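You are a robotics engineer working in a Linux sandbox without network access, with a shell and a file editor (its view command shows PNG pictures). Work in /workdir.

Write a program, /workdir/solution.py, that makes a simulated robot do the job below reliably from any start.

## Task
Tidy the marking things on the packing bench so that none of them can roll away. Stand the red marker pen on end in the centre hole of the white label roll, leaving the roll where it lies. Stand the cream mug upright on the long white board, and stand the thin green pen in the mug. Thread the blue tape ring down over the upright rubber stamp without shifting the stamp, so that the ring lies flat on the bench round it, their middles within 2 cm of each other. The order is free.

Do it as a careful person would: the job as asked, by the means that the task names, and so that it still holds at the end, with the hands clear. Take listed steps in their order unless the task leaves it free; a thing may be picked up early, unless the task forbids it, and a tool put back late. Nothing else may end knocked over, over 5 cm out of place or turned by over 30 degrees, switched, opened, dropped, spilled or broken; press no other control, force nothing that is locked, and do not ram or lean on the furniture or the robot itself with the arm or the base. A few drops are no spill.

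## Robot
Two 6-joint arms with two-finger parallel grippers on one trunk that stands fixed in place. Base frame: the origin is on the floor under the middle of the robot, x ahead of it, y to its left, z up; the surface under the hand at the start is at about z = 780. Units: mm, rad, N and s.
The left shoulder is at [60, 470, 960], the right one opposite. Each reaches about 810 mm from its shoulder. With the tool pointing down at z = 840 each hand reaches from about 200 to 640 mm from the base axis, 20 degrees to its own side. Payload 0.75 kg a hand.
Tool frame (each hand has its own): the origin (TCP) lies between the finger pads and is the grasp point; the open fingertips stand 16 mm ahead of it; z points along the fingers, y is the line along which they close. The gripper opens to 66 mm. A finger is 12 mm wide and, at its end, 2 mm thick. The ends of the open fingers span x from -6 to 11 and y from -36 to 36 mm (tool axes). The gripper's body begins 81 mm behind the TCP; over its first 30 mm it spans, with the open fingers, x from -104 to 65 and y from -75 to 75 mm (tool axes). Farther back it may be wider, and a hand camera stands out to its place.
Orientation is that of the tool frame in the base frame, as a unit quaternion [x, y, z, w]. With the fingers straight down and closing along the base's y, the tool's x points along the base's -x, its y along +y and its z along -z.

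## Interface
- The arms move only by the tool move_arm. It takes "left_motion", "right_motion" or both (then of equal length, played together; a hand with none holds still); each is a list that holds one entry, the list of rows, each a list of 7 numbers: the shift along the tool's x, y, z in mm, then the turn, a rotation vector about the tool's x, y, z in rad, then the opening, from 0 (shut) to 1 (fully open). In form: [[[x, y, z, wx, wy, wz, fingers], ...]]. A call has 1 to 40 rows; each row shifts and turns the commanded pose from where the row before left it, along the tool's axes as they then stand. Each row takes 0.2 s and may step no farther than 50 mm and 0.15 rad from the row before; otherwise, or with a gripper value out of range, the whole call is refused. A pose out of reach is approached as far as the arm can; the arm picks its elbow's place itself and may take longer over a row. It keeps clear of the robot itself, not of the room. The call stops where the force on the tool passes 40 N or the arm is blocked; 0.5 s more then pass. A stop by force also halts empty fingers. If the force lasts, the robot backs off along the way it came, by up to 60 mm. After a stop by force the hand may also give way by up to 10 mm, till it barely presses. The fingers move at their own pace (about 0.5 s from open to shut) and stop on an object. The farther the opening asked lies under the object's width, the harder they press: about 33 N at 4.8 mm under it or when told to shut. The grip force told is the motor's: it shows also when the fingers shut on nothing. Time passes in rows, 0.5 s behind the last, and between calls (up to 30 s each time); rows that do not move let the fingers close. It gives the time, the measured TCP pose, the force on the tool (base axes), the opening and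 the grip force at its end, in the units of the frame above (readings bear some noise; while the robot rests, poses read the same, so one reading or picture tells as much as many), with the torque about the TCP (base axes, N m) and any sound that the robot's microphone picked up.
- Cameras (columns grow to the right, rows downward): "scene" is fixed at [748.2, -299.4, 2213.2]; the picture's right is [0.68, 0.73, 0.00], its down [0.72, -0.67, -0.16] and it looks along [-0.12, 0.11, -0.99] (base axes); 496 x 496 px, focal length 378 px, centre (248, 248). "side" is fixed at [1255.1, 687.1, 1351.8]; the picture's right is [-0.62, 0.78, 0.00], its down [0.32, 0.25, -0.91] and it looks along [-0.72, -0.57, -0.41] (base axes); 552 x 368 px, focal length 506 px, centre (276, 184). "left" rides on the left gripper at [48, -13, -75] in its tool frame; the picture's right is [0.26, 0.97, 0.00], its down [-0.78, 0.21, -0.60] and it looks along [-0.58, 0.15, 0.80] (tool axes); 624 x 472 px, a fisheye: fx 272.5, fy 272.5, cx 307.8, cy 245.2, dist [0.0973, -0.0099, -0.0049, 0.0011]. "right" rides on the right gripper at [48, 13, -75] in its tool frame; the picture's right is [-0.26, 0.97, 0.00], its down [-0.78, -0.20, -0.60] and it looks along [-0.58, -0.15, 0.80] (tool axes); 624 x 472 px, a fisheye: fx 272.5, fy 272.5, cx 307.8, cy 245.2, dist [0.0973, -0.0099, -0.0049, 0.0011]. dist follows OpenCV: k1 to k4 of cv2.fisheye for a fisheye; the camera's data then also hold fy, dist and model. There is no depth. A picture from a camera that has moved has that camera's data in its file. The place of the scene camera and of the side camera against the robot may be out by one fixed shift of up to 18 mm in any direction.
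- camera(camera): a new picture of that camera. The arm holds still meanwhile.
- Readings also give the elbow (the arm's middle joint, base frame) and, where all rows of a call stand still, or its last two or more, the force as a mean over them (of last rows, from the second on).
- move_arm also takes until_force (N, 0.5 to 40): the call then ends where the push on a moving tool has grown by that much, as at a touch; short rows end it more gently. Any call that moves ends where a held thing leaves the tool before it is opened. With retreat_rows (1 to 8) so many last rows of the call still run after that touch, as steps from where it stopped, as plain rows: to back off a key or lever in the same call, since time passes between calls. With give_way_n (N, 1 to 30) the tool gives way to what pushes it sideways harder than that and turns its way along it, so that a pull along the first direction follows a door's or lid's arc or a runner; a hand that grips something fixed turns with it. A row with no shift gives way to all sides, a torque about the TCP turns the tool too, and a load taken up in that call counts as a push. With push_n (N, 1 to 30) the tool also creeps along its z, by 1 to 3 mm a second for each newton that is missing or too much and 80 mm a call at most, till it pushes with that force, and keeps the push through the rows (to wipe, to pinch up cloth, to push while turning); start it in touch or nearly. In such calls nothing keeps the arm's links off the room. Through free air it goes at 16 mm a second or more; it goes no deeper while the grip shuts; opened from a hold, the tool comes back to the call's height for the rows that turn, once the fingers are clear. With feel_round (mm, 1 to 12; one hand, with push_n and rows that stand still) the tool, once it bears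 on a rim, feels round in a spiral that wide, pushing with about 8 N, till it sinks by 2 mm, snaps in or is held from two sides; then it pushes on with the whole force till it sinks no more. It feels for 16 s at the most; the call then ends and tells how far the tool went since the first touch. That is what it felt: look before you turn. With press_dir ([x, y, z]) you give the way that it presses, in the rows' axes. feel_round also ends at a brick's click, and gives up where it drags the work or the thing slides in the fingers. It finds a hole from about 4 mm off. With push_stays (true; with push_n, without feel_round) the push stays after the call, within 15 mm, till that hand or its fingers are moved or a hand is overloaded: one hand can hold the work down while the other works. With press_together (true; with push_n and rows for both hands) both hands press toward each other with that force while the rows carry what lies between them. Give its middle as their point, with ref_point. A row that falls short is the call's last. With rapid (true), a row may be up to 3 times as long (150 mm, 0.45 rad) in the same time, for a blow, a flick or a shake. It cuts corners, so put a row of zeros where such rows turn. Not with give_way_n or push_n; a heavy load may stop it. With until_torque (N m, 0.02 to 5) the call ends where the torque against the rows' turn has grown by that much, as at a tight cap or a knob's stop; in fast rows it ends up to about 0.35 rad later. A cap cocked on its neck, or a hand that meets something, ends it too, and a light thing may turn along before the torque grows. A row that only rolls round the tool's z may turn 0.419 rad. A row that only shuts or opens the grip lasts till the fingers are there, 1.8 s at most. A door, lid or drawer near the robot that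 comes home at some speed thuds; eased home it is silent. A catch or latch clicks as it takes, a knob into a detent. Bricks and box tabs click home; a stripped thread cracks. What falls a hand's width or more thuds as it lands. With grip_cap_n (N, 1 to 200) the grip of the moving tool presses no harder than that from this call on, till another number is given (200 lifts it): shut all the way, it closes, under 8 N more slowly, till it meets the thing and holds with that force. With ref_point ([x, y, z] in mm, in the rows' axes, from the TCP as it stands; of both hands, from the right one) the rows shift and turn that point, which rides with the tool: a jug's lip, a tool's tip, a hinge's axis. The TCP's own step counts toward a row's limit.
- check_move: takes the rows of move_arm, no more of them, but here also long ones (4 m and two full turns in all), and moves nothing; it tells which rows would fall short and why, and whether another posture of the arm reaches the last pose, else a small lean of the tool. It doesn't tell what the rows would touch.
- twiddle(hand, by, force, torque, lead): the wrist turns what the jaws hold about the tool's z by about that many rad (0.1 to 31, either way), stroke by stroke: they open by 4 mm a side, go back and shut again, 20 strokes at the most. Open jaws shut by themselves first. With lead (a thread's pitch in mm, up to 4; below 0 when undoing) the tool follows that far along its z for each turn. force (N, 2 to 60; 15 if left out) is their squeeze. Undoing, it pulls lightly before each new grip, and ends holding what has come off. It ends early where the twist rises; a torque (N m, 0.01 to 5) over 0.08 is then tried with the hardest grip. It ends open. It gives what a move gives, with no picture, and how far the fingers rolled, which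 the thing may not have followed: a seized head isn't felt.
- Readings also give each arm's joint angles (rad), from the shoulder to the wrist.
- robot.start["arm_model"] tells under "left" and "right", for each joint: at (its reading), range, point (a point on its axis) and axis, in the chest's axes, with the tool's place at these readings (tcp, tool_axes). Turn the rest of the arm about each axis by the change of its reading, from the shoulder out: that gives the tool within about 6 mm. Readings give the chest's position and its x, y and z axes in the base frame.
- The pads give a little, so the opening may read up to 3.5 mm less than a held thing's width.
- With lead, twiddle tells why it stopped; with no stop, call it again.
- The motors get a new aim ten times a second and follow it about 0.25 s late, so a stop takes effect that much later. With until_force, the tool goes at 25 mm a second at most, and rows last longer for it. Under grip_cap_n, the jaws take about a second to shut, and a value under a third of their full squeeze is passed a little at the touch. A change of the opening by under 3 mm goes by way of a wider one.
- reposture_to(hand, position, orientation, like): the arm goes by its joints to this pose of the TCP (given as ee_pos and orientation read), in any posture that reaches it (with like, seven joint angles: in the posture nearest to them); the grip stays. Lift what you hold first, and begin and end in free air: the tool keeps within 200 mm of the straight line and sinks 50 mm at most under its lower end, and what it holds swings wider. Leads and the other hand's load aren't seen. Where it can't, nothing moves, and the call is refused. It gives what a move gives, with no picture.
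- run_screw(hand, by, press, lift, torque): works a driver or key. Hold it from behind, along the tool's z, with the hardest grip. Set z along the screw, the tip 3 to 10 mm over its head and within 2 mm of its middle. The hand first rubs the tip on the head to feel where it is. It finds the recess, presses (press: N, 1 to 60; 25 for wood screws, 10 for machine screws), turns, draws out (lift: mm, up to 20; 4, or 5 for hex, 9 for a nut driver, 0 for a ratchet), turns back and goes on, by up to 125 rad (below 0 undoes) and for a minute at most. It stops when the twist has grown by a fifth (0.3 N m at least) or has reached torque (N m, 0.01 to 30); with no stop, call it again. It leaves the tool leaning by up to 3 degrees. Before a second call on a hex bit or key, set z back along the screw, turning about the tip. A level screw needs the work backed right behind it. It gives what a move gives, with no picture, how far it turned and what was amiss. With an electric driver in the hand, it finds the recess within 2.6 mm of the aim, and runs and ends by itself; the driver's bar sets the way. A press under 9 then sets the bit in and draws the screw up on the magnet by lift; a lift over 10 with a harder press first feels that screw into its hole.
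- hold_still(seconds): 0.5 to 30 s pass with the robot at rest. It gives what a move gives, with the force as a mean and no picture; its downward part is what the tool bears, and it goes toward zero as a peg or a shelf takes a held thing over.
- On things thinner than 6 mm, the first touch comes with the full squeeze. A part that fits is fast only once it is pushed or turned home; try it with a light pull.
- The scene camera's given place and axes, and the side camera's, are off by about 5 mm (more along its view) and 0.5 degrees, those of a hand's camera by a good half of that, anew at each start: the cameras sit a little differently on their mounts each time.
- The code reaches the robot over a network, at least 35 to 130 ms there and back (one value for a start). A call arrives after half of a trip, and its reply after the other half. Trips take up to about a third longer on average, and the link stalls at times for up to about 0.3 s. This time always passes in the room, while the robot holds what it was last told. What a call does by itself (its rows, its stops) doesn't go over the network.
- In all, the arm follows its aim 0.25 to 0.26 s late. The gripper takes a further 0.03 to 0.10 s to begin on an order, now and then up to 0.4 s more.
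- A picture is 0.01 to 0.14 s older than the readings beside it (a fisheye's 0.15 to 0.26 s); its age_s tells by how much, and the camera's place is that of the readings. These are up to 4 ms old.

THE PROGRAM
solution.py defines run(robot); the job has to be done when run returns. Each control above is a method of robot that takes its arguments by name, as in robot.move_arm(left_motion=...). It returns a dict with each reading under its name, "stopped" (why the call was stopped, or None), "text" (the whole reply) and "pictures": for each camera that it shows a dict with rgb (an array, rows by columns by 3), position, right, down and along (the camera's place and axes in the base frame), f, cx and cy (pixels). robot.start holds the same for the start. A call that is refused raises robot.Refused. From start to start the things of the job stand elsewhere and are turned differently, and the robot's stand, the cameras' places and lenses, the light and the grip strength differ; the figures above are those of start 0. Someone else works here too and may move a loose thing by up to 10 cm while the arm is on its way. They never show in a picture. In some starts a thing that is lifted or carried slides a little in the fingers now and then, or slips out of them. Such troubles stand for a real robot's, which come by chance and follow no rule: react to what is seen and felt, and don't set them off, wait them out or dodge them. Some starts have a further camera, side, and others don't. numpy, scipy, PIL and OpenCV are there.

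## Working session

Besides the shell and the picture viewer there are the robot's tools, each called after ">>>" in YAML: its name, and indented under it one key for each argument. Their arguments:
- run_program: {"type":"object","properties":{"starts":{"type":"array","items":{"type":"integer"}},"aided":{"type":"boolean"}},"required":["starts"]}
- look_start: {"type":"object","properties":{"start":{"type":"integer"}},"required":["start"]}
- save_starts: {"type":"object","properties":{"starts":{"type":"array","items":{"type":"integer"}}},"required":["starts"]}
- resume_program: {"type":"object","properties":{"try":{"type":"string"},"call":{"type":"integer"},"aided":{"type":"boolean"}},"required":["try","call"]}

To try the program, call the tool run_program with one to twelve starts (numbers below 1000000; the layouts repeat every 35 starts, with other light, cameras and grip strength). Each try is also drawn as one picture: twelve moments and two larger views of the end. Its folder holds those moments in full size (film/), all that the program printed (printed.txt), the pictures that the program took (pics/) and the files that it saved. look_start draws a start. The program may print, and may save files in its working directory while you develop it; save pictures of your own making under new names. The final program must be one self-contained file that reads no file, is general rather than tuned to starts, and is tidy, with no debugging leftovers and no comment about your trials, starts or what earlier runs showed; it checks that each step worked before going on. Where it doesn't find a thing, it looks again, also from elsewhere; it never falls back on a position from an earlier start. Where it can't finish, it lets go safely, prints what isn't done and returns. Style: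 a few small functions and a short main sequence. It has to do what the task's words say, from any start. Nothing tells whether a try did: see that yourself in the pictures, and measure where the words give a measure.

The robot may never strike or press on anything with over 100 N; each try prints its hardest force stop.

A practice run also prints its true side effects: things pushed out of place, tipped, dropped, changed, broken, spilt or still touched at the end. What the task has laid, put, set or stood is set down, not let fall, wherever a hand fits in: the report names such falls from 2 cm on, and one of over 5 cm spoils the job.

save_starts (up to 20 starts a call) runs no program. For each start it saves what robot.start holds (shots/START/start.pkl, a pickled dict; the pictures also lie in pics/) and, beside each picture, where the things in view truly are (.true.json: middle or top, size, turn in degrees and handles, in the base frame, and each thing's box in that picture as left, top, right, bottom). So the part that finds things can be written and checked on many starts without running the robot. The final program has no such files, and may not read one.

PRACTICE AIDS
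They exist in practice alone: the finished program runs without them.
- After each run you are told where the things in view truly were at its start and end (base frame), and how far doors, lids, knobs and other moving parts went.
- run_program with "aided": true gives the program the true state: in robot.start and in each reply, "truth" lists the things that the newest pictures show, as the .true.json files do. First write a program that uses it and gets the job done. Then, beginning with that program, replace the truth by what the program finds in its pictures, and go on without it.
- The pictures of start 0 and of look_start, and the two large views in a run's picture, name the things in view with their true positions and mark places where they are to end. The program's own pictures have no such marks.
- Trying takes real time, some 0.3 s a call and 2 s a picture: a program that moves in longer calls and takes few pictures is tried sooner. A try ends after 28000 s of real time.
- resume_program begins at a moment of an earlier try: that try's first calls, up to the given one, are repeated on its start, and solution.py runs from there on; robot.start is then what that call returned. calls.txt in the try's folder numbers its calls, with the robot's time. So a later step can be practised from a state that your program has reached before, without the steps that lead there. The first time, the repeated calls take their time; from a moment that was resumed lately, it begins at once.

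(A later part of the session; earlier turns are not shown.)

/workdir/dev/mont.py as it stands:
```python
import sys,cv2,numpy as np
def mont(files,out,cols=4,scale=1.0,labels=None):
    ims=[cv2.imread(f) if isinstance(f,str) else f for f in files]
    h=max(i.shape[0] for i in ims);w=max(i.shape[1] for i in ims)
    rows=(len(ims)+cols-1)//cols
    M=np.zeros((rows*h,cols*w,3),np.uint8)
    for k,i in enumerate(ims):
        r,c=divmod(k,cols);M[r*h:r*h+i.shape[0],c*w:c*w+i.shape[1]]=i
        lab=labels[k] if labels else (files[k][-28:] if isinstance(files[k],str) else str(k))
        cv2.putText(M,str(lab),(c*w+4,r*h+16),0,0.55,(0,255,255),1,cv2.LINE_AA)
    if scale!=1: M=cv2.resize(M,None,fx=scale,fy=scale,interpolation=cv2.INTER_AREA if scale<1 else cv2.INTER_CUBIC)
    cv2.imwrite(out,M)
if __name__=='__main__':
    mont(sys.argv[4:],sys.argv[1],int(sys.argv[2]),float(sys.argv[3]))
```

View /workdir/view/m1.png

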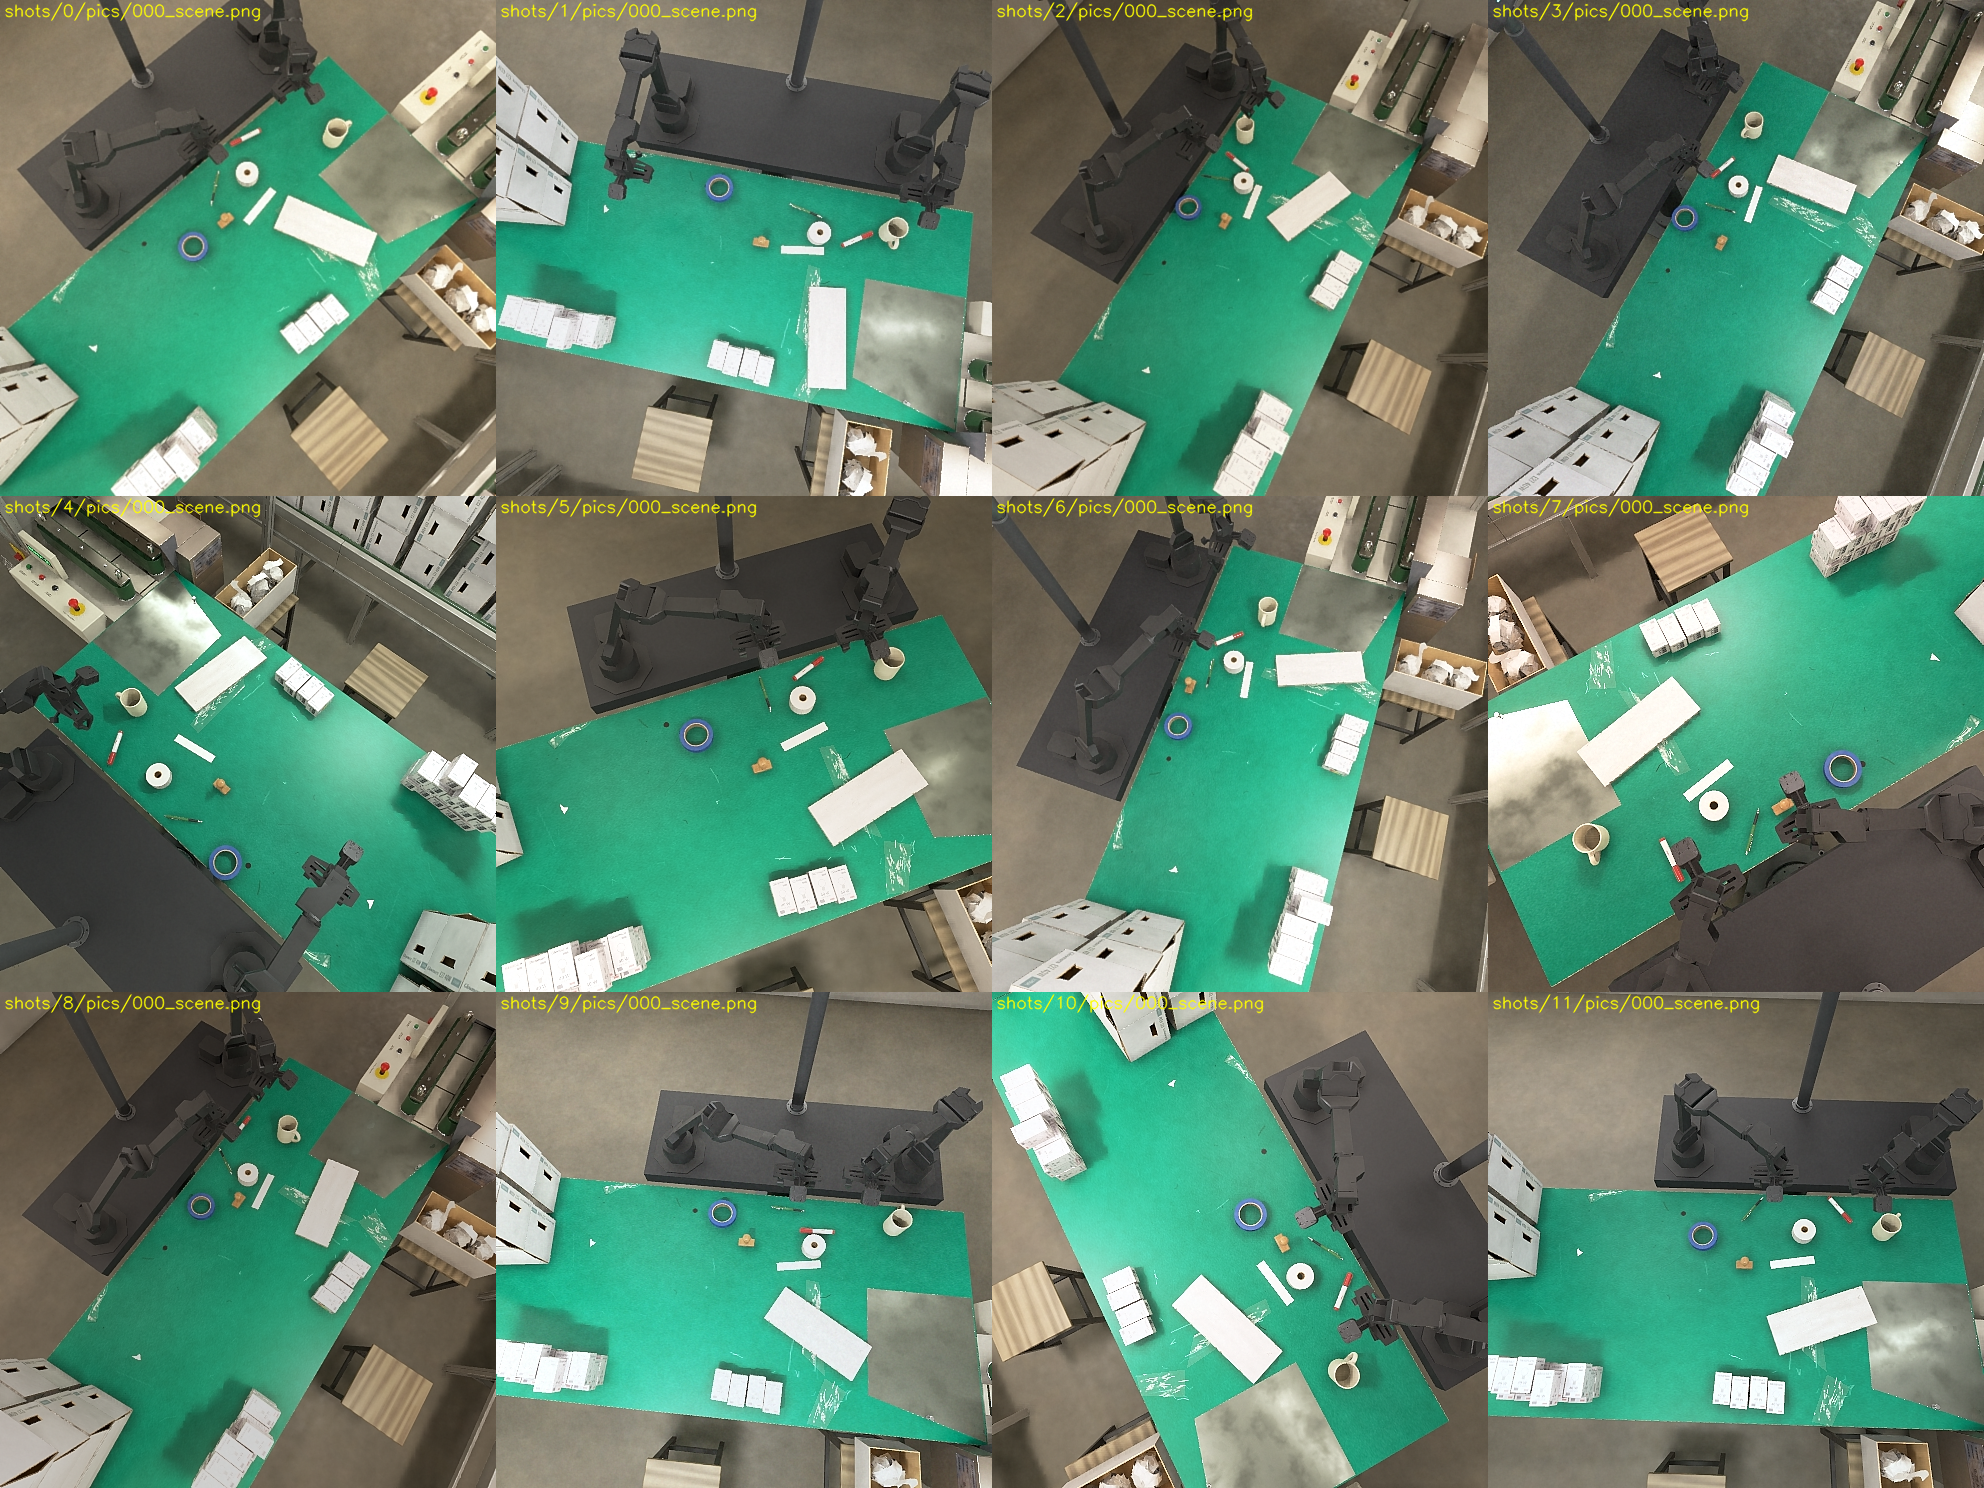

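View /workdir/view/m2.png

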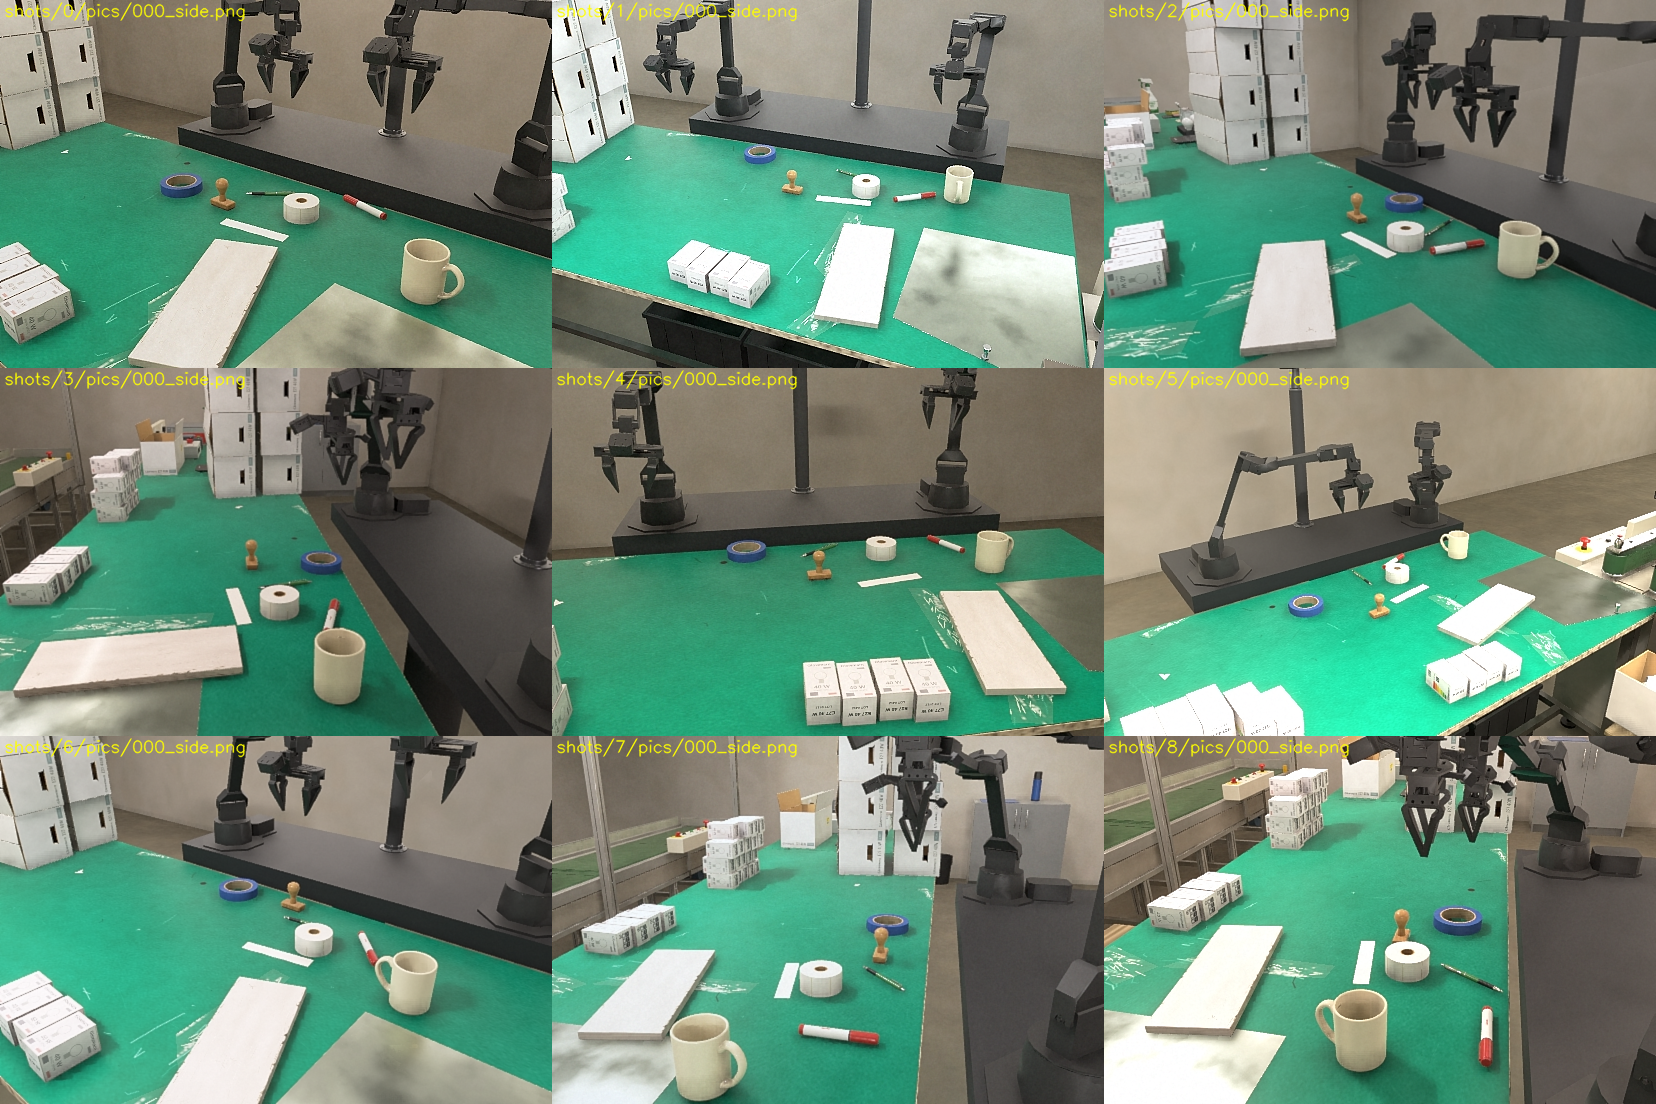

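```bash
cd /workdir && python3 dev/mont.py view/m1.png 3 1 $(for i in 2 3 6 ; do echo shots/$i/pics/000_left.png; done) $(for i in 2 3 6 ; do echo shots/$i/pics/000_right.png; done) shots/9/pics/000_left.png shots/9/pics/000_right.png shots/1/pics/000_left.png; for i in 0 1 2 3 4 5; do cat shots/$i/pics/000_left.json; echo; done
```

```text
{"position": [286.6, 240.7, 1162.8], "right": [-0.2551, 0.9669, 0.0096], "down": [0.7803, 0.1999, 0.5925], "along": [0.5709, 0.1587, -0.8055], "f": 272.5, "cx": 307.8, "cy": 245.2, "fy": 272.5, "dist": [0.0973, -0.0099, -0.0049, 0.0011], "model": "fisheye", "age_s": 0.245}
{"position": [280.6, 413.7, 1160.5], "right": [-0.2547, 0.967, 0.0032], "down": [0.7801, 0.2035, 0.5916], "along": [0.5715, 0.1532, -0.8061], "f": 272.5, "cx": 307.8, "cy": 245.2, "fy": 272.5, "dist": [0.0973, -0.0099, -0.0049, 0.0011], "model": "fisheye", "age_s": 0.21}
{"position": [307.6, 205.3, 1135.6], "right": [-0.2548, 0.967, 0.0067], "down": [0.7821, 0.202, 0.5895], "along": [0.5688, 0.1555, -0.8077], "f": 272.5, "cx": 307.8, "cy": 245.2, "fy": 272.5, "dist": [0.0973, -0.0099, -0.0049, 0.0011], "model": "fisheye", "age_s": 0.191}
{"position": [225.6, 213.1, 1218.6], "right": [-0.2551, 0.9669, 0.0096], "down": [0.7788, 0.1995, 0.5948], "along": [0.5731, 0.1592, -0.8038], "f": 272.5, "cx": 307.8, "cy": 245.2, "fy": 272.5, "dist": [0.0973, -0.0099, -0.0049, 0.0011], "model": "fisheye", "age_s": 0.177}
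{"position": [235.2, 327.8, 1214.0], "right": [-0.2551, 0.9669, 0.0041], "down": [0.7796, 0.2032, 0.5924], "along": [0.572, 0.1544, -0.8056], "f": 272.5, "cx": 307.8, "cy": 245.2, "fy": 272.5, "dist": [0.0973, -0.0099, -0.0049, 0.0011], "model": "fisheye", "age_s": 0.178}
{"position": [307.6, 209.8, 1134.8], "right": [-0.2546, 0.967, 0.011], "down": [0.7826, 0.1993, 0.5897], "along": [0.568, 0.1588, -0.8076], "f": 272.5, "cx": 307.8, "cy": 245.2, "fy": 272.5, "dist": [0.0973, -0.0099, -0.0049, 0.0011], "model": "fisheye", "age_s": 0.173}
```

View /workdir/view/m1.png

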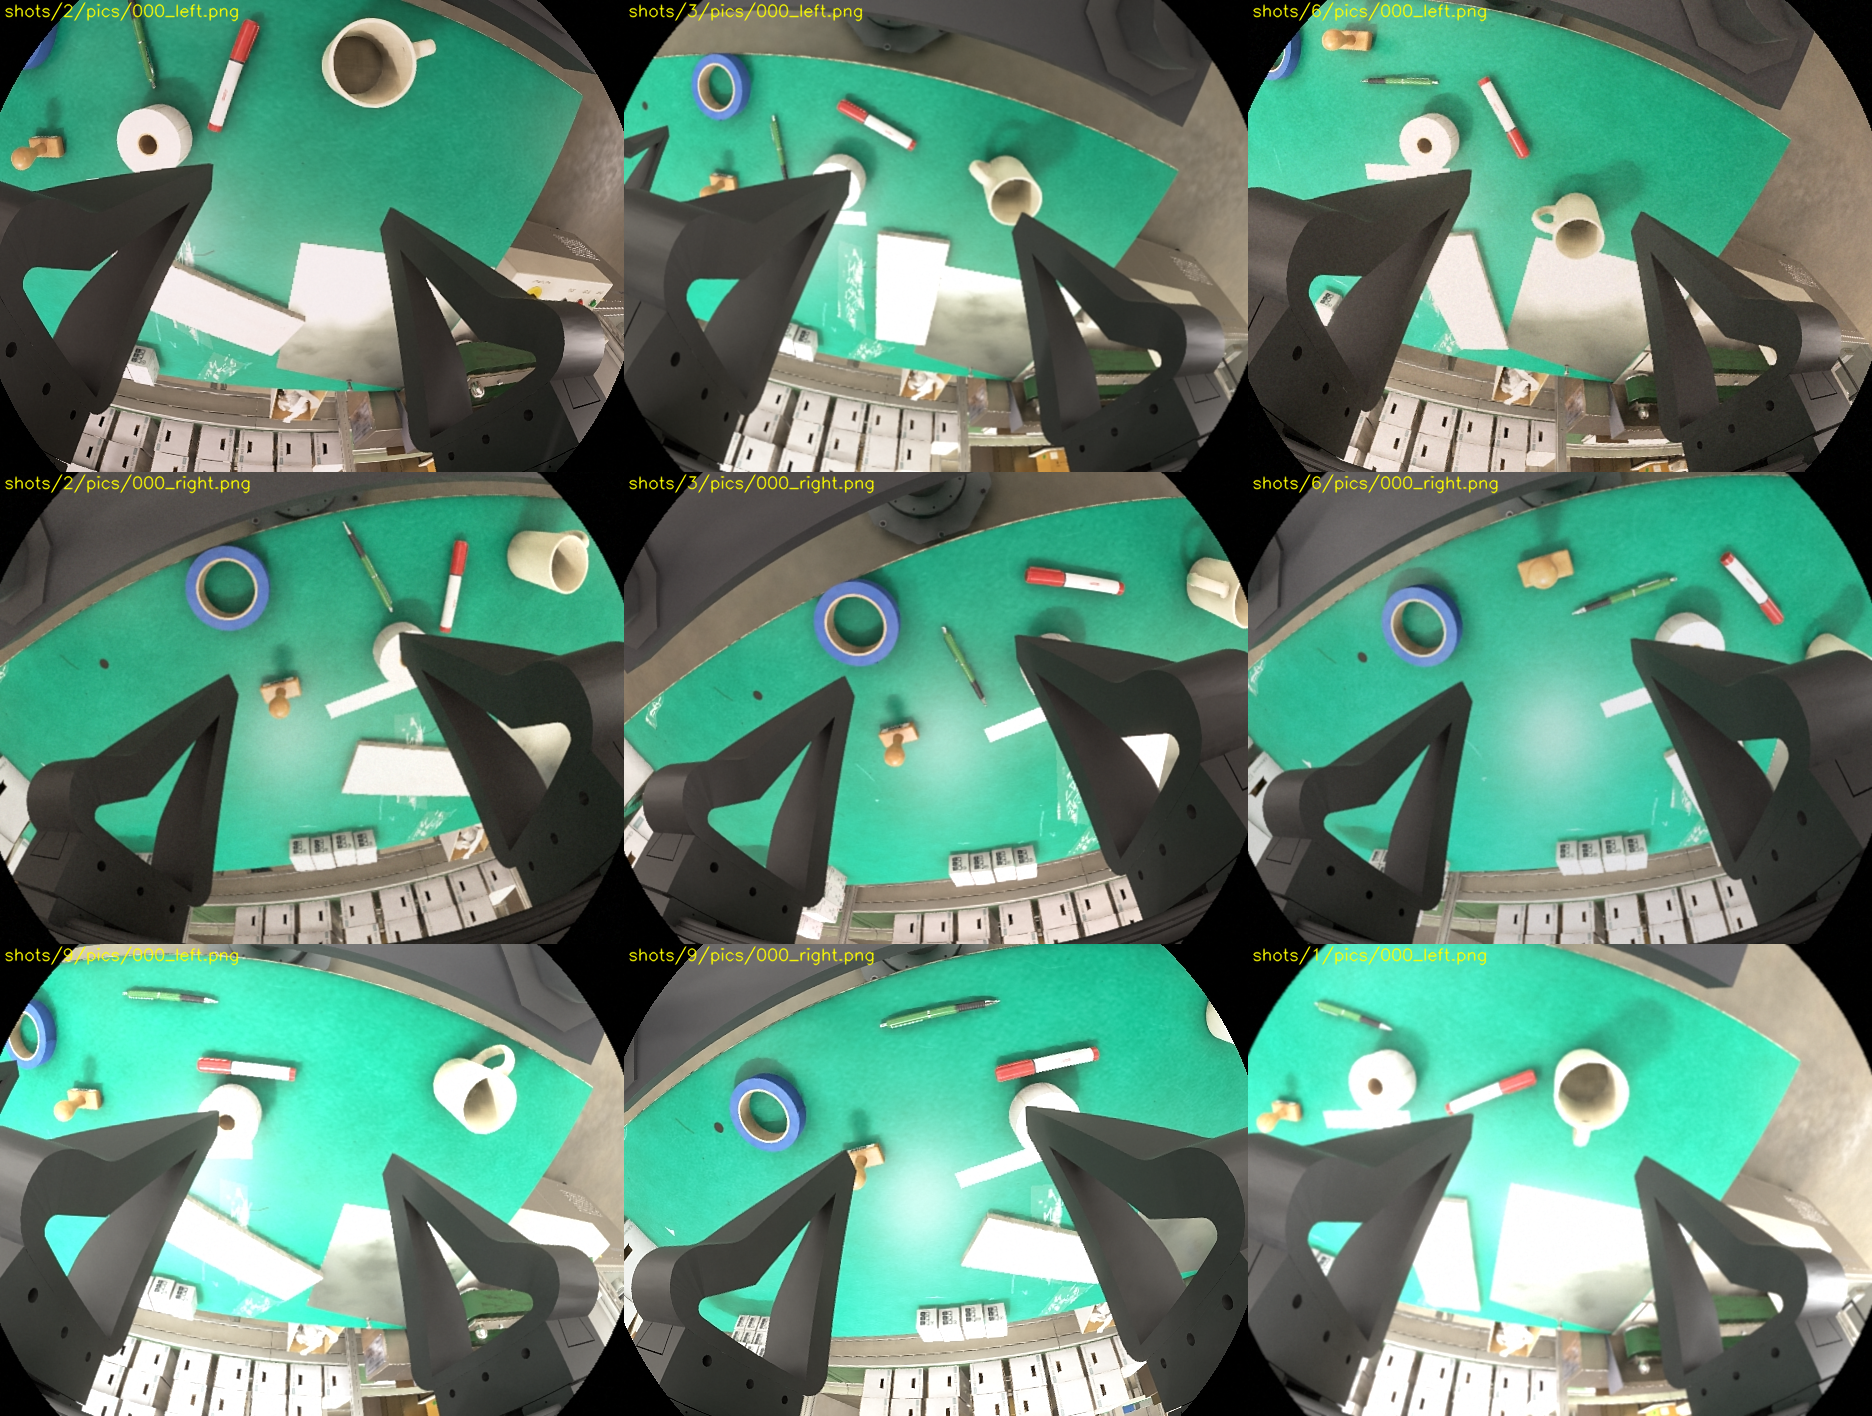

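```bash
cd /workdir && cat > solution.py <<'E'
import numpy as np, pickle, time
from scipy.spatial.transform import Rotation as Rot
DOWN=np.diag([-1.,1,-1])
LOG=[]
def ori(yaw,tilt=0,roll=0):
    return Rot.from_euler('z',yaw,degrees=True).as_matrix()@DOWN@Rot.from_euler('YX',[tilt,roll],degrees=True).as_matrix()
def run(robot):
    st=robot.start
    print(st.keys()); print(st.get('truth'))
    cmd={h:[np.array(st[h+'_ee_pos']),Rot.from_quat(st[h+'_orientation']).as_matrix()] for h in('left','right')}
    def go(h,p,R,**k):
        p0,R0=cmd[h];p=np.array(p,float)
        w=Rot.from_matrix(R0.T@R).as_rotvec()
        n=int(max(1,np.ceil(np.linalg.norm(p-p0)/30),np.ceil(np.linalg.norm(w)/.12)))
        rows=[]
        for i in range(n):
            Ri=R0@Rot.from_rotvec(w*i/n).as_matrix()
            rows.append(list(Ri.T@(p-p0)/n)+list(w/n)+[k.get('g',1)])
        t=time.time()
        r=robot.move_arm(**{h+'_motion':[[[float(x) for x in a] for a in rows]]})
        cmd[h]=[p,R]
        Rm=Rot.from_quat(r[h+'_orientation']).as_matrix()
        print(h,p,'t',r['time_s'],'err',np.round(np.array(r[h+'_ee_pos'])-p,1),np.round(np.degrees(Rot.from_matrix(Rm@R.T).as_rotvec()),2),r[h+'_contact_force'],r[h+'_joint angles'],r['stopped'],list(r['pictures']),round(time.time()-t,2))
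        return r
    def snap(h,tag):
        r=robot.camera(camera=h); LOG.append((h,tag,dict(r)))
        return r
    T={t['name']:t for t in st['truth']} if isinstance(st['truth'],list) else {t['name']:t for t in st['truth']['things']}
    h='left'
    for i in range(3): r=go(h,*cmd[h])
    print(r['text'])
    print(robot.check_move(left_motion=[[[-600,0,0,0,0,0,1]]]))
    r=snap(h,'start');print(r['text'],r.keys())
    roll=np.array(T['large label roll']['centre']);mug=np.array(T['mug']['centre']);mk=np.array(T['marker pen']['centre'])
    go('right',[330,-330,1000],ori(0));snap('right','a')
    for p,R in [([400,200,1000],ori(0)),([400,120,1000],ori(0)),([400,200,1000],ori(0)),([400,200,940],ori(0)),([420,100,940],ori(-45)),([400,100,940],ori(-90)),([380,100,940],ori(-140)),([400,100,940],ori(45)),([400,100,940],ori(0,30)),([400,100,940],ori(0,-20)),([400,100,940],ori(-90,30)),([380,100,940],ori(-140,50)),([380,50,940],ori(40,50)),([380,50,880],ori(0,0)),([300,150,900],ori(-60)),([240,150,840],ori(-104)),([300,150,950],ori(-60)),([480,400,950],ori(0)),([490,380,910],ori(0,20)),([620,200,950],ori(-30)),([330,400,1000],ori(0))]:
        go(h,p,R);snap(h,'b')
    for g in(.6,.3,.15,0):
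        go(h,*cmd[h],g=g);r=snap(h,'g');print(r['left_grip_width'])
    go(h,*cmd[h],g=1)
    h='right'
    for p,R in [([440,-200,1000],ori(0)),([440,-120,1000],ori(0)),([440,-200,1000],ori(0)),([440,-200,930],ori(0)),([440,-150,930],ori(45)),([440,-150,930],ori(90)),([400,-150,930],ori(140)),([440,-200,930],ori(-45)),([440,-200,930],ori(0,30)),([440,-187,890],ori(0,0)),([440,-187,890],ori(0,-30)),([440,-250,890],ori(0,0)),([440,-253,840],ori(0,0)),([400,-200,920],ori(0,0)),([320,-84,900],ori(-20)),([313,-84,840],ori(-54)),([330,-330,1000],ori(0))]:
        go(h,p,R);snap(h,'b')
    for g in(.6,.3,.15,0):
        go(h,*cmd[h],g=g);r=snap(h,'g');print(r['right_grip_width'])
    snap('scene','s');snap('side','s')
    pickle.dump(LOG,open('log.pkl','wb'))
E
```

```text
(no output)
```

>>> run_program:
  starts: [0]
  aided: true

```text
start 0: the program crashed; ended at 39 s after 51 calls; force stops 0; side effects: none; picture: runs/002_start0/film.png
truly, at the start (base frame, mm): marker pen middle [236.0, 150.0, 789.0], turned -104.0 degrees; large label roll middle [361.0, 46.0, 801.0], turned -70.0 degrees; mug middle [480.0, 424.0, 827.0], turned 81.0 degrees; stop board middle [730.0, 118.0, 788.0], turned -66.0 degrees; pen middle [313.0, -84.0, 785.0], turned -54.0 degrees; masking tape middle [435.0, -300.0, 792.0], turned -25.0 degrees; packing bench top top [550.0, -440.0, 780.0], turned -90.0 degrees; rubber stamp middle [441.0, -140.0, 819.0], turned -90.0 degrees; backing paper strip middle [485.0, 0.0, 780.0], its own corners [[457.0, 82.0, 780.0], [484.0, -86.0, 781.0], [513.0, -82.0, 781.0], [487.0, 86.0, 780.0]], 100% lying open
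truly, at the end (base frame, mm): marker pen middle [236.0, 150.0, 789.0], turned -104.0 degrees; large label roll middle [361.0, 46.0, 801.0], turned -70.0 degrees; mug middle [480.0, 424.0, 827.0], turned 81.0 degrees; stop board middle [730.0, 118.0, 788.0], turned -66.0 degrees; pen middle [313.0, -84.0, 785.0], turned -54.0 degrees; masking tape middle [435.0, -300.0, 792.0], turned -25.0 degrees; packing bench top top [550.0, -440.0, 780.0], turned -90.0 degrees; backing paper strip middle [485.0, 0.0, 780.0], its own corners [[457.0, 82.0, 780.0], [484.0, -86.0, 781.0], [513.0, -82.0, 781.0], [487.0, 86.0, 780.0]], 100% lying open; rubber stamp middle [441.0, -140.0, 819.0], turned -90.0 degrees
0. 100. 940.] t 24.5 err [-13.   -2.4   2. ] [  6.15  -3.36 135.57] [-6.8, 5.9, 1.1] [0.841, 1.016, 0.0, 0.372, 0.024, 2.196, -3.061] None [] 2.39
left [400. 100. 940.] t 25.5 err [-13.   -2.3   1.8] [ -26.19   64.03 -121.18] [-0.4, -0.5, 2.6] [0.841, 1.016, 0.0, 0.374, 0.024, 2.196, -3.061] None [] 1.26
left [380. 100. 940.] t 26.5 err [ 7.3 -3.6  2.2] [  3.06  81.54 -71.12] [-17.6, 18.6, -4.8] [0.84, 1.025, 0.0, 0.353, 0.038, 2.204, -3.061] None [] 1.3
left [380.  50. 940.] t 27.8 err [ 5.4 47.7 -3.3] [85.1  -9.89 88.1 ] [10.2, -13.2, 3.9] [0.881, 1.023, 0.0, 0.382, -0.091, 2.196, -2.985] None [] 1.93
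left [380.  50. 880.] t 28.8 err [ 3.8 49.4 51.2] [ 27.89 -22.94 136.9 ] [16.1, -19.1, 3.4] [0.881, 1.021, 0.0, 0.408, -0.089, 2.189, -2.988] None [] 1.25
left [300. 150. 900.] t 29.8 err [ 83.1 -51.3  30.6] [ -14.35   36.6  -156.35] [-10.4, 13.9, -6.5] [0.881, 1.023, 0.0, 0.408, -0.084, 2.189, -3.002] None [] 1.36
left [240. 150. 840.] t 30.9 err [142.6 -50.   79.7] [  -0.63   34.54 -116.93] [21.4, -27.4, 2.2] [0.883, 1.019, 0.0, 0.457, -0.084, 2.159, -3.056] None [] 1.37
left [300. 150. 950.] t 31.9 err [ 83.7 -51.6 -22.1] [ -14.61   36.56 -157.82] [-10.1, 13.2, -5.9] [0.883, 1.021, 0.0, 0.421, -0.086, 2.176, -3.028] None [] 1.47
left [480. 400. 950.] t 32.9 err [-101.  -308.6  -15.8] [ 26.58 -21.95 136.33] [-0.6, 1.5, 2.1] [0.897, 1.023, 0.0, 0.391, -0.08, 2.187, -2.983] None [] 1.45
left [490. 380. 910.] t 34.4 err [-115.3 -254.9  -15.1] [ 28.55 -22.8  136.06] [13.6, -17.8, -1.2] [0.887, 0.559, 0.0, 1.325, -0.133, 1.405, -2.957] None [] 1.83
left [620. 200. 950.] t 35.6 err [-240.2  -53.4  -41.7] [  3.35 -17.11 164.23] [14.9, -16.0, -2.1] [0.846, 0.517, 0.0, 1.351, -0.129, 1.44, -3.053] None [] 1.42
left [ 330.  400. 1000.] t 37.3 err [ 116.1 -331.1  -80.5] [  5.   -13.33 143.28] [-6.6, 8.0, 1.1] [0.846, 1.093, 0.0, 0.241, -0.127, 1.953, -2.965] None [] 1.89
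left [ 330.  400. 1000.] t 38.8 err [ 116.1 -331.7  -79.6] [  4.7  -13.33 143.44] [-3.8, 5.2, 2.5] [0.846, 1.098, 0.0, 0.227, -0.129, 1.957, -2.965] None [] 2.0
Traceback (most recent call last):
  File "solution.py", line 39, in run
    go(h,*cmd[h],g=g);r=snap(h,'g');print(r['left_grip_width'])
                                          ~^^^^^^^^^^^^^^^^^^^
KeyError: 'left_grip_width'
```

```bash
cd /workdir; ls runs/* ; cut -c1-900 runs/002_start0/printed.txt | head -50; head -20 runs/002_start0/calls.txt | cut -c1-200
```

```text
calls.txt
film
film.png
pics
printed.txt
solution.py
dict_keys(['stopped', 'text', 'time_s', 'left_ee_pos', 'left_orientation', 'left_contact_force', 'left_wrist_torque', 'left_grip_width', 'left_grasp_force', 'left_joint angles', 'left_elbow', 'right_ee_pos', 'right_orientation', 'right_contact_force', 'right_wrist_torque', 'right_grip_width', 'right_grasp_force', 'right_joint angles', 'right_elbow', 'chest position', 'chest axes', 'truth', 'pictures', 'arm_model'])
[{'name': 'marker pen', 'centre': [236.0, 150.0, 789.0], 'size': [135.0, 20.0, 18.0], 'yaw': -104.0, 'tilt': 0, 'foot_top_z': [780.0, 798.0]}, {'name': 'large label roll', 'centre': [361.0, 46.0, 801.0], 'size': [86.0, 86.0, 42.0], 'yaw': -70.0, 'tilt': 0, 'foot_top_z': [780.0, 822.0]}, {'name': 'mug', 'centre': [480.0, 424.0, 827.0], 'size': [116.0, 78.0, 95.0], 'yaw': 81.0, 'tilt': 0, 'foot_top_z': [780.0, 875.0], 'handles': [[488.0, 477.0, 835.0]]}, {'name': 'stop board', 'centre': [730.0, 118.0, 788.0], 'size': [142.0, 372.0, 16.0], 'yaw': -66.0, 'tilt': 0, 'foot_top_z': [780.0, 796.0]}, {'name': 'pen', 'centre': [313.0, -84.0, 785.0], 'size': [142.0, 12.0, 10.0], 'yaw': -54.0, 'tilt': 0, 'foot_top_z': [780.0, 790.0]}, {'name': 'masking tape', 'centre': [435.0, -300.0, 792.0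], 'size': [112.0, 112.0, 25.0], 'yaw': -25.0, 'tilt': 0, 'foot_top_z': [780.0, 805.0]}, {'name': 'packing benc
left [ 333.   254.1 1089. ] t 0.8 err [0.  0.  0.1] [ 0.   -0.    0.11] [-3.3, 2.0, -2.6] [0.67, -0.026, 0.0, 1.506, -0.002, 1.674, 0.668] None [] 1.34
left [ 333.   254.1 1089. ] t 1.7 err [0.  0.  0.2] [ 0.   -0.    0.11] [-3.0, 1.9, -3.6] [0.67, -0.026, 0.0, 1.506, -0.002, 1.674, 0.668] None [] 1.21
left [ 333.   254.1 1089. ] t 2.5 err [0.  0.  0.2] [ 0.   -0.    0.11] [-1.6, 1.9, -2.6] [0.67, -0.026, 0.0, 1.506, -0.002, 1.674, 0.668] None [] 1.25
time_s: 2.5
left_ee_pos: [333.0, 254.1, 1089.2]
left_orientation: [0.0, 1.0, 0.004, -0.004]
left_contact_force: [-1.6, 1.9, -2.6]
left_mean force: [-2.6, 1.74, -2.38]
left_wrist_torque: [-0.08, -0.12, -0.02]
left_grip_width: 66.0
left_grasp_force: 0.1
left_joint angles: [0.67, -0.026, 0.0, 1.506, -0.002, 1.674, 0.668]
left_elbow: [100.0, 437.9, 1261.0]
right_ee_pos: [278.5, -80.5, 1060.1]
right_orientation: [0.0, 1.0, -0.004, -0.002]
right_contact_force: [1.7, 4.8, 2.8]
right_mean force: [2.49, 5.66, 3.01]
right_wrist_torque: [-0.24, 0.03, 0.0]
right_grip_width: 66.0
right_grasp_force: 0.0
right_joint angles: [1.059, 0.318, 0.0, 1.143, 0.0, 1.691, 1.059]
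right_elbow: [134.0, -338.9, 1225.9]
left joints allow a turn about the tool's z of: [3.665, -2.269]
chest position: [-0.1, -0.0, 960.0]
chest axes: [[1.0, 0.0, 0.0], [0.0, 1.0, 0.0], [0.0, 0.0, 1.0]]
{'stopped': None, 'text': 'left hand would fall short: row 1 (row 1: joint 5 at its end (1 is at the shoulder); short by 414.0 mm and 0.0 rad; no clear posture reaches the last pose from here)', 'left hand would fall short': 'row 1 (row 1: joint 5 at its end (1 is at the shoulder); short by 414.0 mm and 0.0 rad; no clear posture reaches the last pose from here)', 'truth': [{'name': 'marker pen', 'centre': [236.0, 150.0, 789.0], 'size': [135.0, 20.0, 18.0], 'yaw': -104.0, 'tilt': 0, 'foot_top_z': [780.0, 798.0]}, {'name': 'large label roll', 'centre': [361.0, 46.0, 801.0], 'size': [86.0, 86.0, 42.0], 'yaw': -70.0, 'tilt': 0, 'foot_top_z': [780.0, 822.0]}, {'name': 'mug', 'centre': [480.0, 424.0, 827.0], 'size': [116.0, 78.0, 95.0], 'yaw': 81.0, 'tilt': 0, 'foot_top_z': [780.0, 875.0], 'handles': [[488.0, 477.0, 835.0]]}, {'name': 'stop board', 'centre': [730.0, 118.0, 788.0], 'size': [142
taken dict_keys(['stopped', 'text', 'taken', 'truth', 'pictures'])
right [ 330. -330. 1000.] t 5.3 err [ 0.7  2.1 -2.4] [0.11 0.69 0.11] [13.3, 6.8, 2.7] [0.478, -0.145, 0.0, 1.944, 0.009, 1.353, 0.475] None [] 3.43
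left [ 400.  200. 1000.] t 7.1 err [-1.9  4.   3.1] [0.23 0.34 0.  ] [-13.1, 11.2, -4.0] [0.667, 0.255, 0.0, 1.424, 0.0, 1.47, 0.667] None [] 2.45
left [ 400.  120. 1000.] t 8.5 err [0.2 2.9 1.9] [ 0.11  0.   -0.11] [-14.7, 16.0, -8.0] [0.796, 0.459, 0.0, 1.114, -0.002, 1.571, 0.794] None [] 1.77
left [ 400.  200. 1000.] t 9.9 err [ 1.  -3.7 -9.7] [1.03 1.15 0.  ] [16.1, -13.7, 3.5] [0.677, 0.298, 0.0, 1.403, 0.0, 1.468, 0.675] None [] 1.8
left [400. 200. 940.] t 11.1 err [-0.4 -1.2  6.5] [-0.23 -0.34  0.  ] [2.5, -3.0, 5.8] [0.674, 0.297, 0.0, 1.555, -0.002, 1.283, 0.674] None [] 1.5
left [420. 100. 940.] t 13.3 err [1.6 2.7 1. ] [-0.19 -0.17  0.59] [-16.4, 17.2, -5.0] [0.794, 0.592, 0.0, 1.096, 0.0, 1.45, 0.017] None [] 2.72
left [400. 100. 940.] t 15.7 err [  2.7   0.3 -14.9] [1.46 0.97 0.65] [18.3, -19.1, 0.6] [0.826, 0.583, 0.0, 1.166, -0.003, 1.424, -0.735] None [] 2.88
left [380. 100. 940.] t 18.1 err [  2.9   0.6 -14.4] [1.43 0.76 0.39] [15.7, -18.7, 0.5] [0.855, 0.531, 0.0, 1.253, -0.005, 1.386, -1.581] None [] 3.06
left [400. 100. 940.] t 21.5 err [-12.    1.4  -7. ] [ 1.22 -0.6  91.41] [-8.8, 10.4, -6.6] [0.846, 0.529, 0.0, 1.23, -0.009, 1.403, -3.056] None [] 4.59
left [400. 100. 940.] t 22.5 err [-10.8  -0.4  -6.6] [ 35.88 -15.02 132.18] [8.5, -9.8, 2.6] [0.846, 0.529, 0.0, 1.229, -0.007, 1.393, -3.06] None [] 1.26
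left [400. 100. 940.] t 24.5 err [-13.   -2.4   2. ] [  6.15  -3.36 135.57] [-6.8, 5.9, 1.1] [0.841, 1.016, 0.0, 0.372, 0.024, 2.196, -3.061] None [] 2.39
left [400. 100. 940.] t 25.5 err [-13.   -2.3   1.8] [ -26.19   64.03 -121.18] [-0.4, -0.5, 2.6] [0.841, 1.016, 0.0, 0.374, 0.024, 2.196, -3.061] None [] 1.26
left [380. 100. 940.] t 26.5 err [ 7.3 -3.6  2.2] [  3.06  81.54 -71.12] [-17.6, 18.6, -4.8] [0.84, 1.025, 0.0, 0.353, 0.038, 2.204, -3.061] None [] 1.3
left [380.  50. 940.] t 27.8 err [ 5.4 47.7 -3.3] [85.1  -9.89 88.1 ] [10.2, -13.2, 3.9] [0.881, 1.023, 0.0, 0.382, -0.091, 2.196, -2.985] None [] 1.93
left [380.  50. 880.] t 28.8 err [ 3.8 49.4 51.2] [ 27.89 -22.94 136.9 ] [16.1, -19.1, 3.4] [0.881, 1.021, 0.0, 0.408, -0.089, 2.189, -2.988] None [] 1.25
left [300. 150. 900.] t 29.8 err [ 83.1 -51.3  30.6] [ -14.35   36.6  -156.35] [-10.4, 13.9, -6.5] [0.881, 1.023, 0.0, 0.408, -0.084, 2.189, -3.002] None [] 1.36
left [240. 150. 840.] t 30.9 err [142.6 -50.   79.7] [  -0.63   34.54 -116.93] [21.4, -27.4, 2.2] [0.883, 1.019, 0.0, 0.457, -0.084, 2.159, -3.056] None [] 1.37
left [300. 150. 950.] t 31.9 err [ 83.7 -51.6 -22.1] [ -14.61   36.56 -157.82] [-10.1, 13.2, -5.9] [0.883, 1.021, 0.0, 0.421, -0.086, 2.176, -3.028] None [] 1.47
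left [480. 400. 950.] t 32.9 err [-101.  -308.6  -15.8] [ 26.58 -21.95 136.33] [-0.6, 1.5, 2.1] [0.897, 1.023, 0.0, 0.391, -0.08, 2.187, -2.983] None [] 1.45
left [490. 380. 910.] t 34.4 err [-115.3 -254.9  -15.1] [ 28.55 -22.8  136.06] [13.6, -17.8, -1.2] [0.887, 0.559, 0.0, 1.325, -0.133, 1.405, -2.957] None [] 1.83
left [620. 200. 950.] t 35.6 err [-240.2  -53.4  -41.7] [  3.35 -17.11 164.23] [14.9, -16.0, -2.1] [0.846, 0.517, 0.0, 1.351, -0.129, 1.44, -3.053] None [] 1.42
1 0.8 s move_arm
2 1.7 s move_arm
3 2.5 s move_arm
4 2.7 s check_move
5 2.8 s camera
6 5.3 s move_arm
7 5.4 s camera
8 7.1 s move_arm
9 7.2 s camera
10 8.5 s move_arm
11 8.6 s camera
12 9.9 s move_arm
13 10.1 s camera
14 11.1 s move_arm
15 11.2 s camera
16 13.3 s move_arm
17 13.5 s camera
18 15.7 s move_arm
19 15.8 s camera
20 18.1 s move_arm
```

```bash
cd /workdir && cat > dev/kin.py <<'E'
import numpy as np, pickle, time
from scipy.spatial.transform import Rotation as Rot
DOWN=np.diag([-1.,1,-1])
UPPER,FORE,HAND,BEND=305.85,300.0,199.8,0.1958
LO=np.array([-3.054,-1.815,0.035,-3.054,-1.833,-3.054]);HI=np.array([3.054,1.222,3.107,3.054,2.199,3.054])
SH={'left':np.array([60,470,960.]),'right':np.array([60,-470,960.])}
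SG={'left':np.array([-1,1,1,-1,1,-1.]),'right':np.ones(6)}
def Rz(a): c,s=np.cos(a),np.sin(a);return np.array([[c,-s,0],[s,c,0],[0,0,1]])
def Ry(a): c,s=np.cos(a),np.sin(a);return np.array([[c,0,s],[0,1,0],[-s,0,c]])
def ori(yaw,tilt=0,roll=0):
    return Rot.from_euler('z',yaw,degrees=True).as_matrix()@DOWN@Rot.from_euler('YX',[tilt,roll],degrees=True).as_matrix()
def fk(h,q,full=False):
    A=Rz(q[0]);e=SH[h]+A@Ry(q[1]+BEND)[:,2]*UPPER
    B=A@Ry(q[1]+q[2]);w=e+B[:,2]*FORE
    C=B@Rz(q[3]);R=C@Ry(q[4])@Rz(q[5]);p=w+R[:,2]*HAND
    if full:
        ax=[A[:,2],A[:,1],A[:,1],B[:,2],C[:,1],R[:,2]];pt=[SH[h],SH[h],e,w,w,w]
        J=np.array([np.r_[np.cross(a,p-o),a] for a,o in zip(ax,pt)]).T
        return p,R,J
    return p,R
def ik(h,p,R,flip=1):
    w=p-R[:,2]*HAND-SH[h];d=np.linalg.norm(w)
    if d>UPPER+FORE: return None
    q1=np.arctan2(w[1],w[0]);a=np.arctan2(np.hypot(w[0],w[1]),w[2])
    u=a-np.arccos((UPPER**2+d*d-FORE**2)/(2*UPPER*d));f=a+np.arccos((FORE**2+d*d-UPPER**2)/(2*FORE*d))
    M=(Rz(q1)@Ry(f)).T@R
    return np.array([q1,u-BEND,f-u+BEND,np.arctan2(flip*M[1,2],flip*M[0,2]),flip*np.arccos(np.clip(M[2,2],-1,1)),np.arctan2(flip*M[2,1],-flip*M[2,0])])
def joints(r,h): return np.delete(np.array(r[h+'_joint angles']),2)*SG[h]
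E
cat dev/kin.py > solution.py; cat >> solution.py <<'E'
LOG=[];MOV=[]
def run(robot):
  try: run2(robot)
  finally: pickle.dump((LOG,MOV),open('log.pkl','wb'))
def run2(robot):
    st=robot.start
    cmd={h:np.delete(np.array(st['arm_model'][h]['at']),2)*SG[h] for h in('left','right')}
    last={}
    def goq(h,q,g=1,n=None):
        q0=cmd[h]
        assert np.all(q>LO)and np.all(q<HI),q
        for n in range(n or 1,41):
            P=[fk(h,q0+(q-q0)*i/n) for i in range(n+1)]
            rows=np.array([np.r_[a[1].T@(b[0]-a[0]),Rot.from_matrix(a[1].T@b[1]).as_rotvec(),g] for a,b in zip(P,P[1:])])
            if np.linalg.norm(rows[:,:3],axis=1).max()<40 and np.linalg.norm(rows[:,3:6],axis=1).max()<.14: break
        r=robot.move_arm(**{h+'_motion':[rows.tolist()]})
        cmd[h]=q;last['r']=r
        MOV.append((h,q0,q,dict(r)))
        if r['stopped']: print(r['text'])
        return r
    def go(h,p,R,g=1):
        q=ik(h,np.array(p,float),R)
        if q is None or not(np.all(q>LO+.05)and np.all(q<HI-.05)): print('skip',p);return None
        return goq(h,q,g)
    def snap(h,tag):
        r=robot.camera(camera=h); LOG.append((h,tag,dict(r),dict(last['r'])))
        return r
    h='left'
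    go('right',[330,-330,1000],ori(0));snap('right','a')
    for p,R in [([400,200,1000],ori(0)),([400,120,1000],ori(0)),([400,200,1000],ori(0)),([400,200,940],ori(0)),([420,100,940],ori(-45)),([400,100,940],ori(-90)),([380,100,940],ori(-140)),([400,100,940],ori(45)),([400,100,940],ori(0,30)),([400,100,940],ori(0,-20)),([400,100,940],ori(-90,30)),([380,100,940],ori(-140,50)),([380,50,940],ori(40,50)),([380,50,880],ori(0,0)),([300,150,900],ori(-60)),([260,150,860],ori(-60)),([300,150,950],ori(-60)),([480,400,950],ori(0)),([490,380,920],ori(0,20)),([560,200,950],ori(-30)),([330,400,1000],ori(0))]:
        if go(h,p,R):snap(h,'b')
    for g in(.6,.3,.15,0):
        r=goq(h,cmd[h],g=g);snap(h,'g');print(r['left_grip_width'])
    goq(h,cmd[h],g=1)
    h='right'
    for p,R in [([440,-200,1000],ori(0)),([440,-120,1000],ori(0)),([440,-200,1000],ori(0)),([440,-200,930],ori(0)),([440,-150,930],ori(45)),([440,-150,930],ori(90)),([400,-150,930],ori(140)),([440,-200,930],ori(-45)),([440,-200,930],ori(0,30)),([440,-187,900],ori(0,0)),([420,-187,900],ori(0,-30)),([440,-250,900],ori(0,0)),([440,-253,850],ori(0,0)),([400,-240,920],ori(0,0)),([320,-84,910],ori(-20)),([313,-84,840],ori(-54)),([313,-84,940],ori(-54)),([330,-330,1000],ori(0))]:
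        if go(h,p,R):snap(h,'b')
    for g in(.6,.3,.15,0):
        r=goq(h,cmd[h],g=g);snap(h,'g');print(r['right_grip_width'])
    snap('scene','s');snap('side','s')
    for s in(1,-1,1):
        for i in range(7): goq(h,cmd[h]+s*.008*np.array([1,1,-1,1,1,1]))
    rng=np.random.default_rng(0)
    for i in range(15): goq(h,cmd[h]+rng.normal(size=6)*.03)
    for i in range(3): goq(h,cmd[h],n=3)
E
```

```text
(no output)
```

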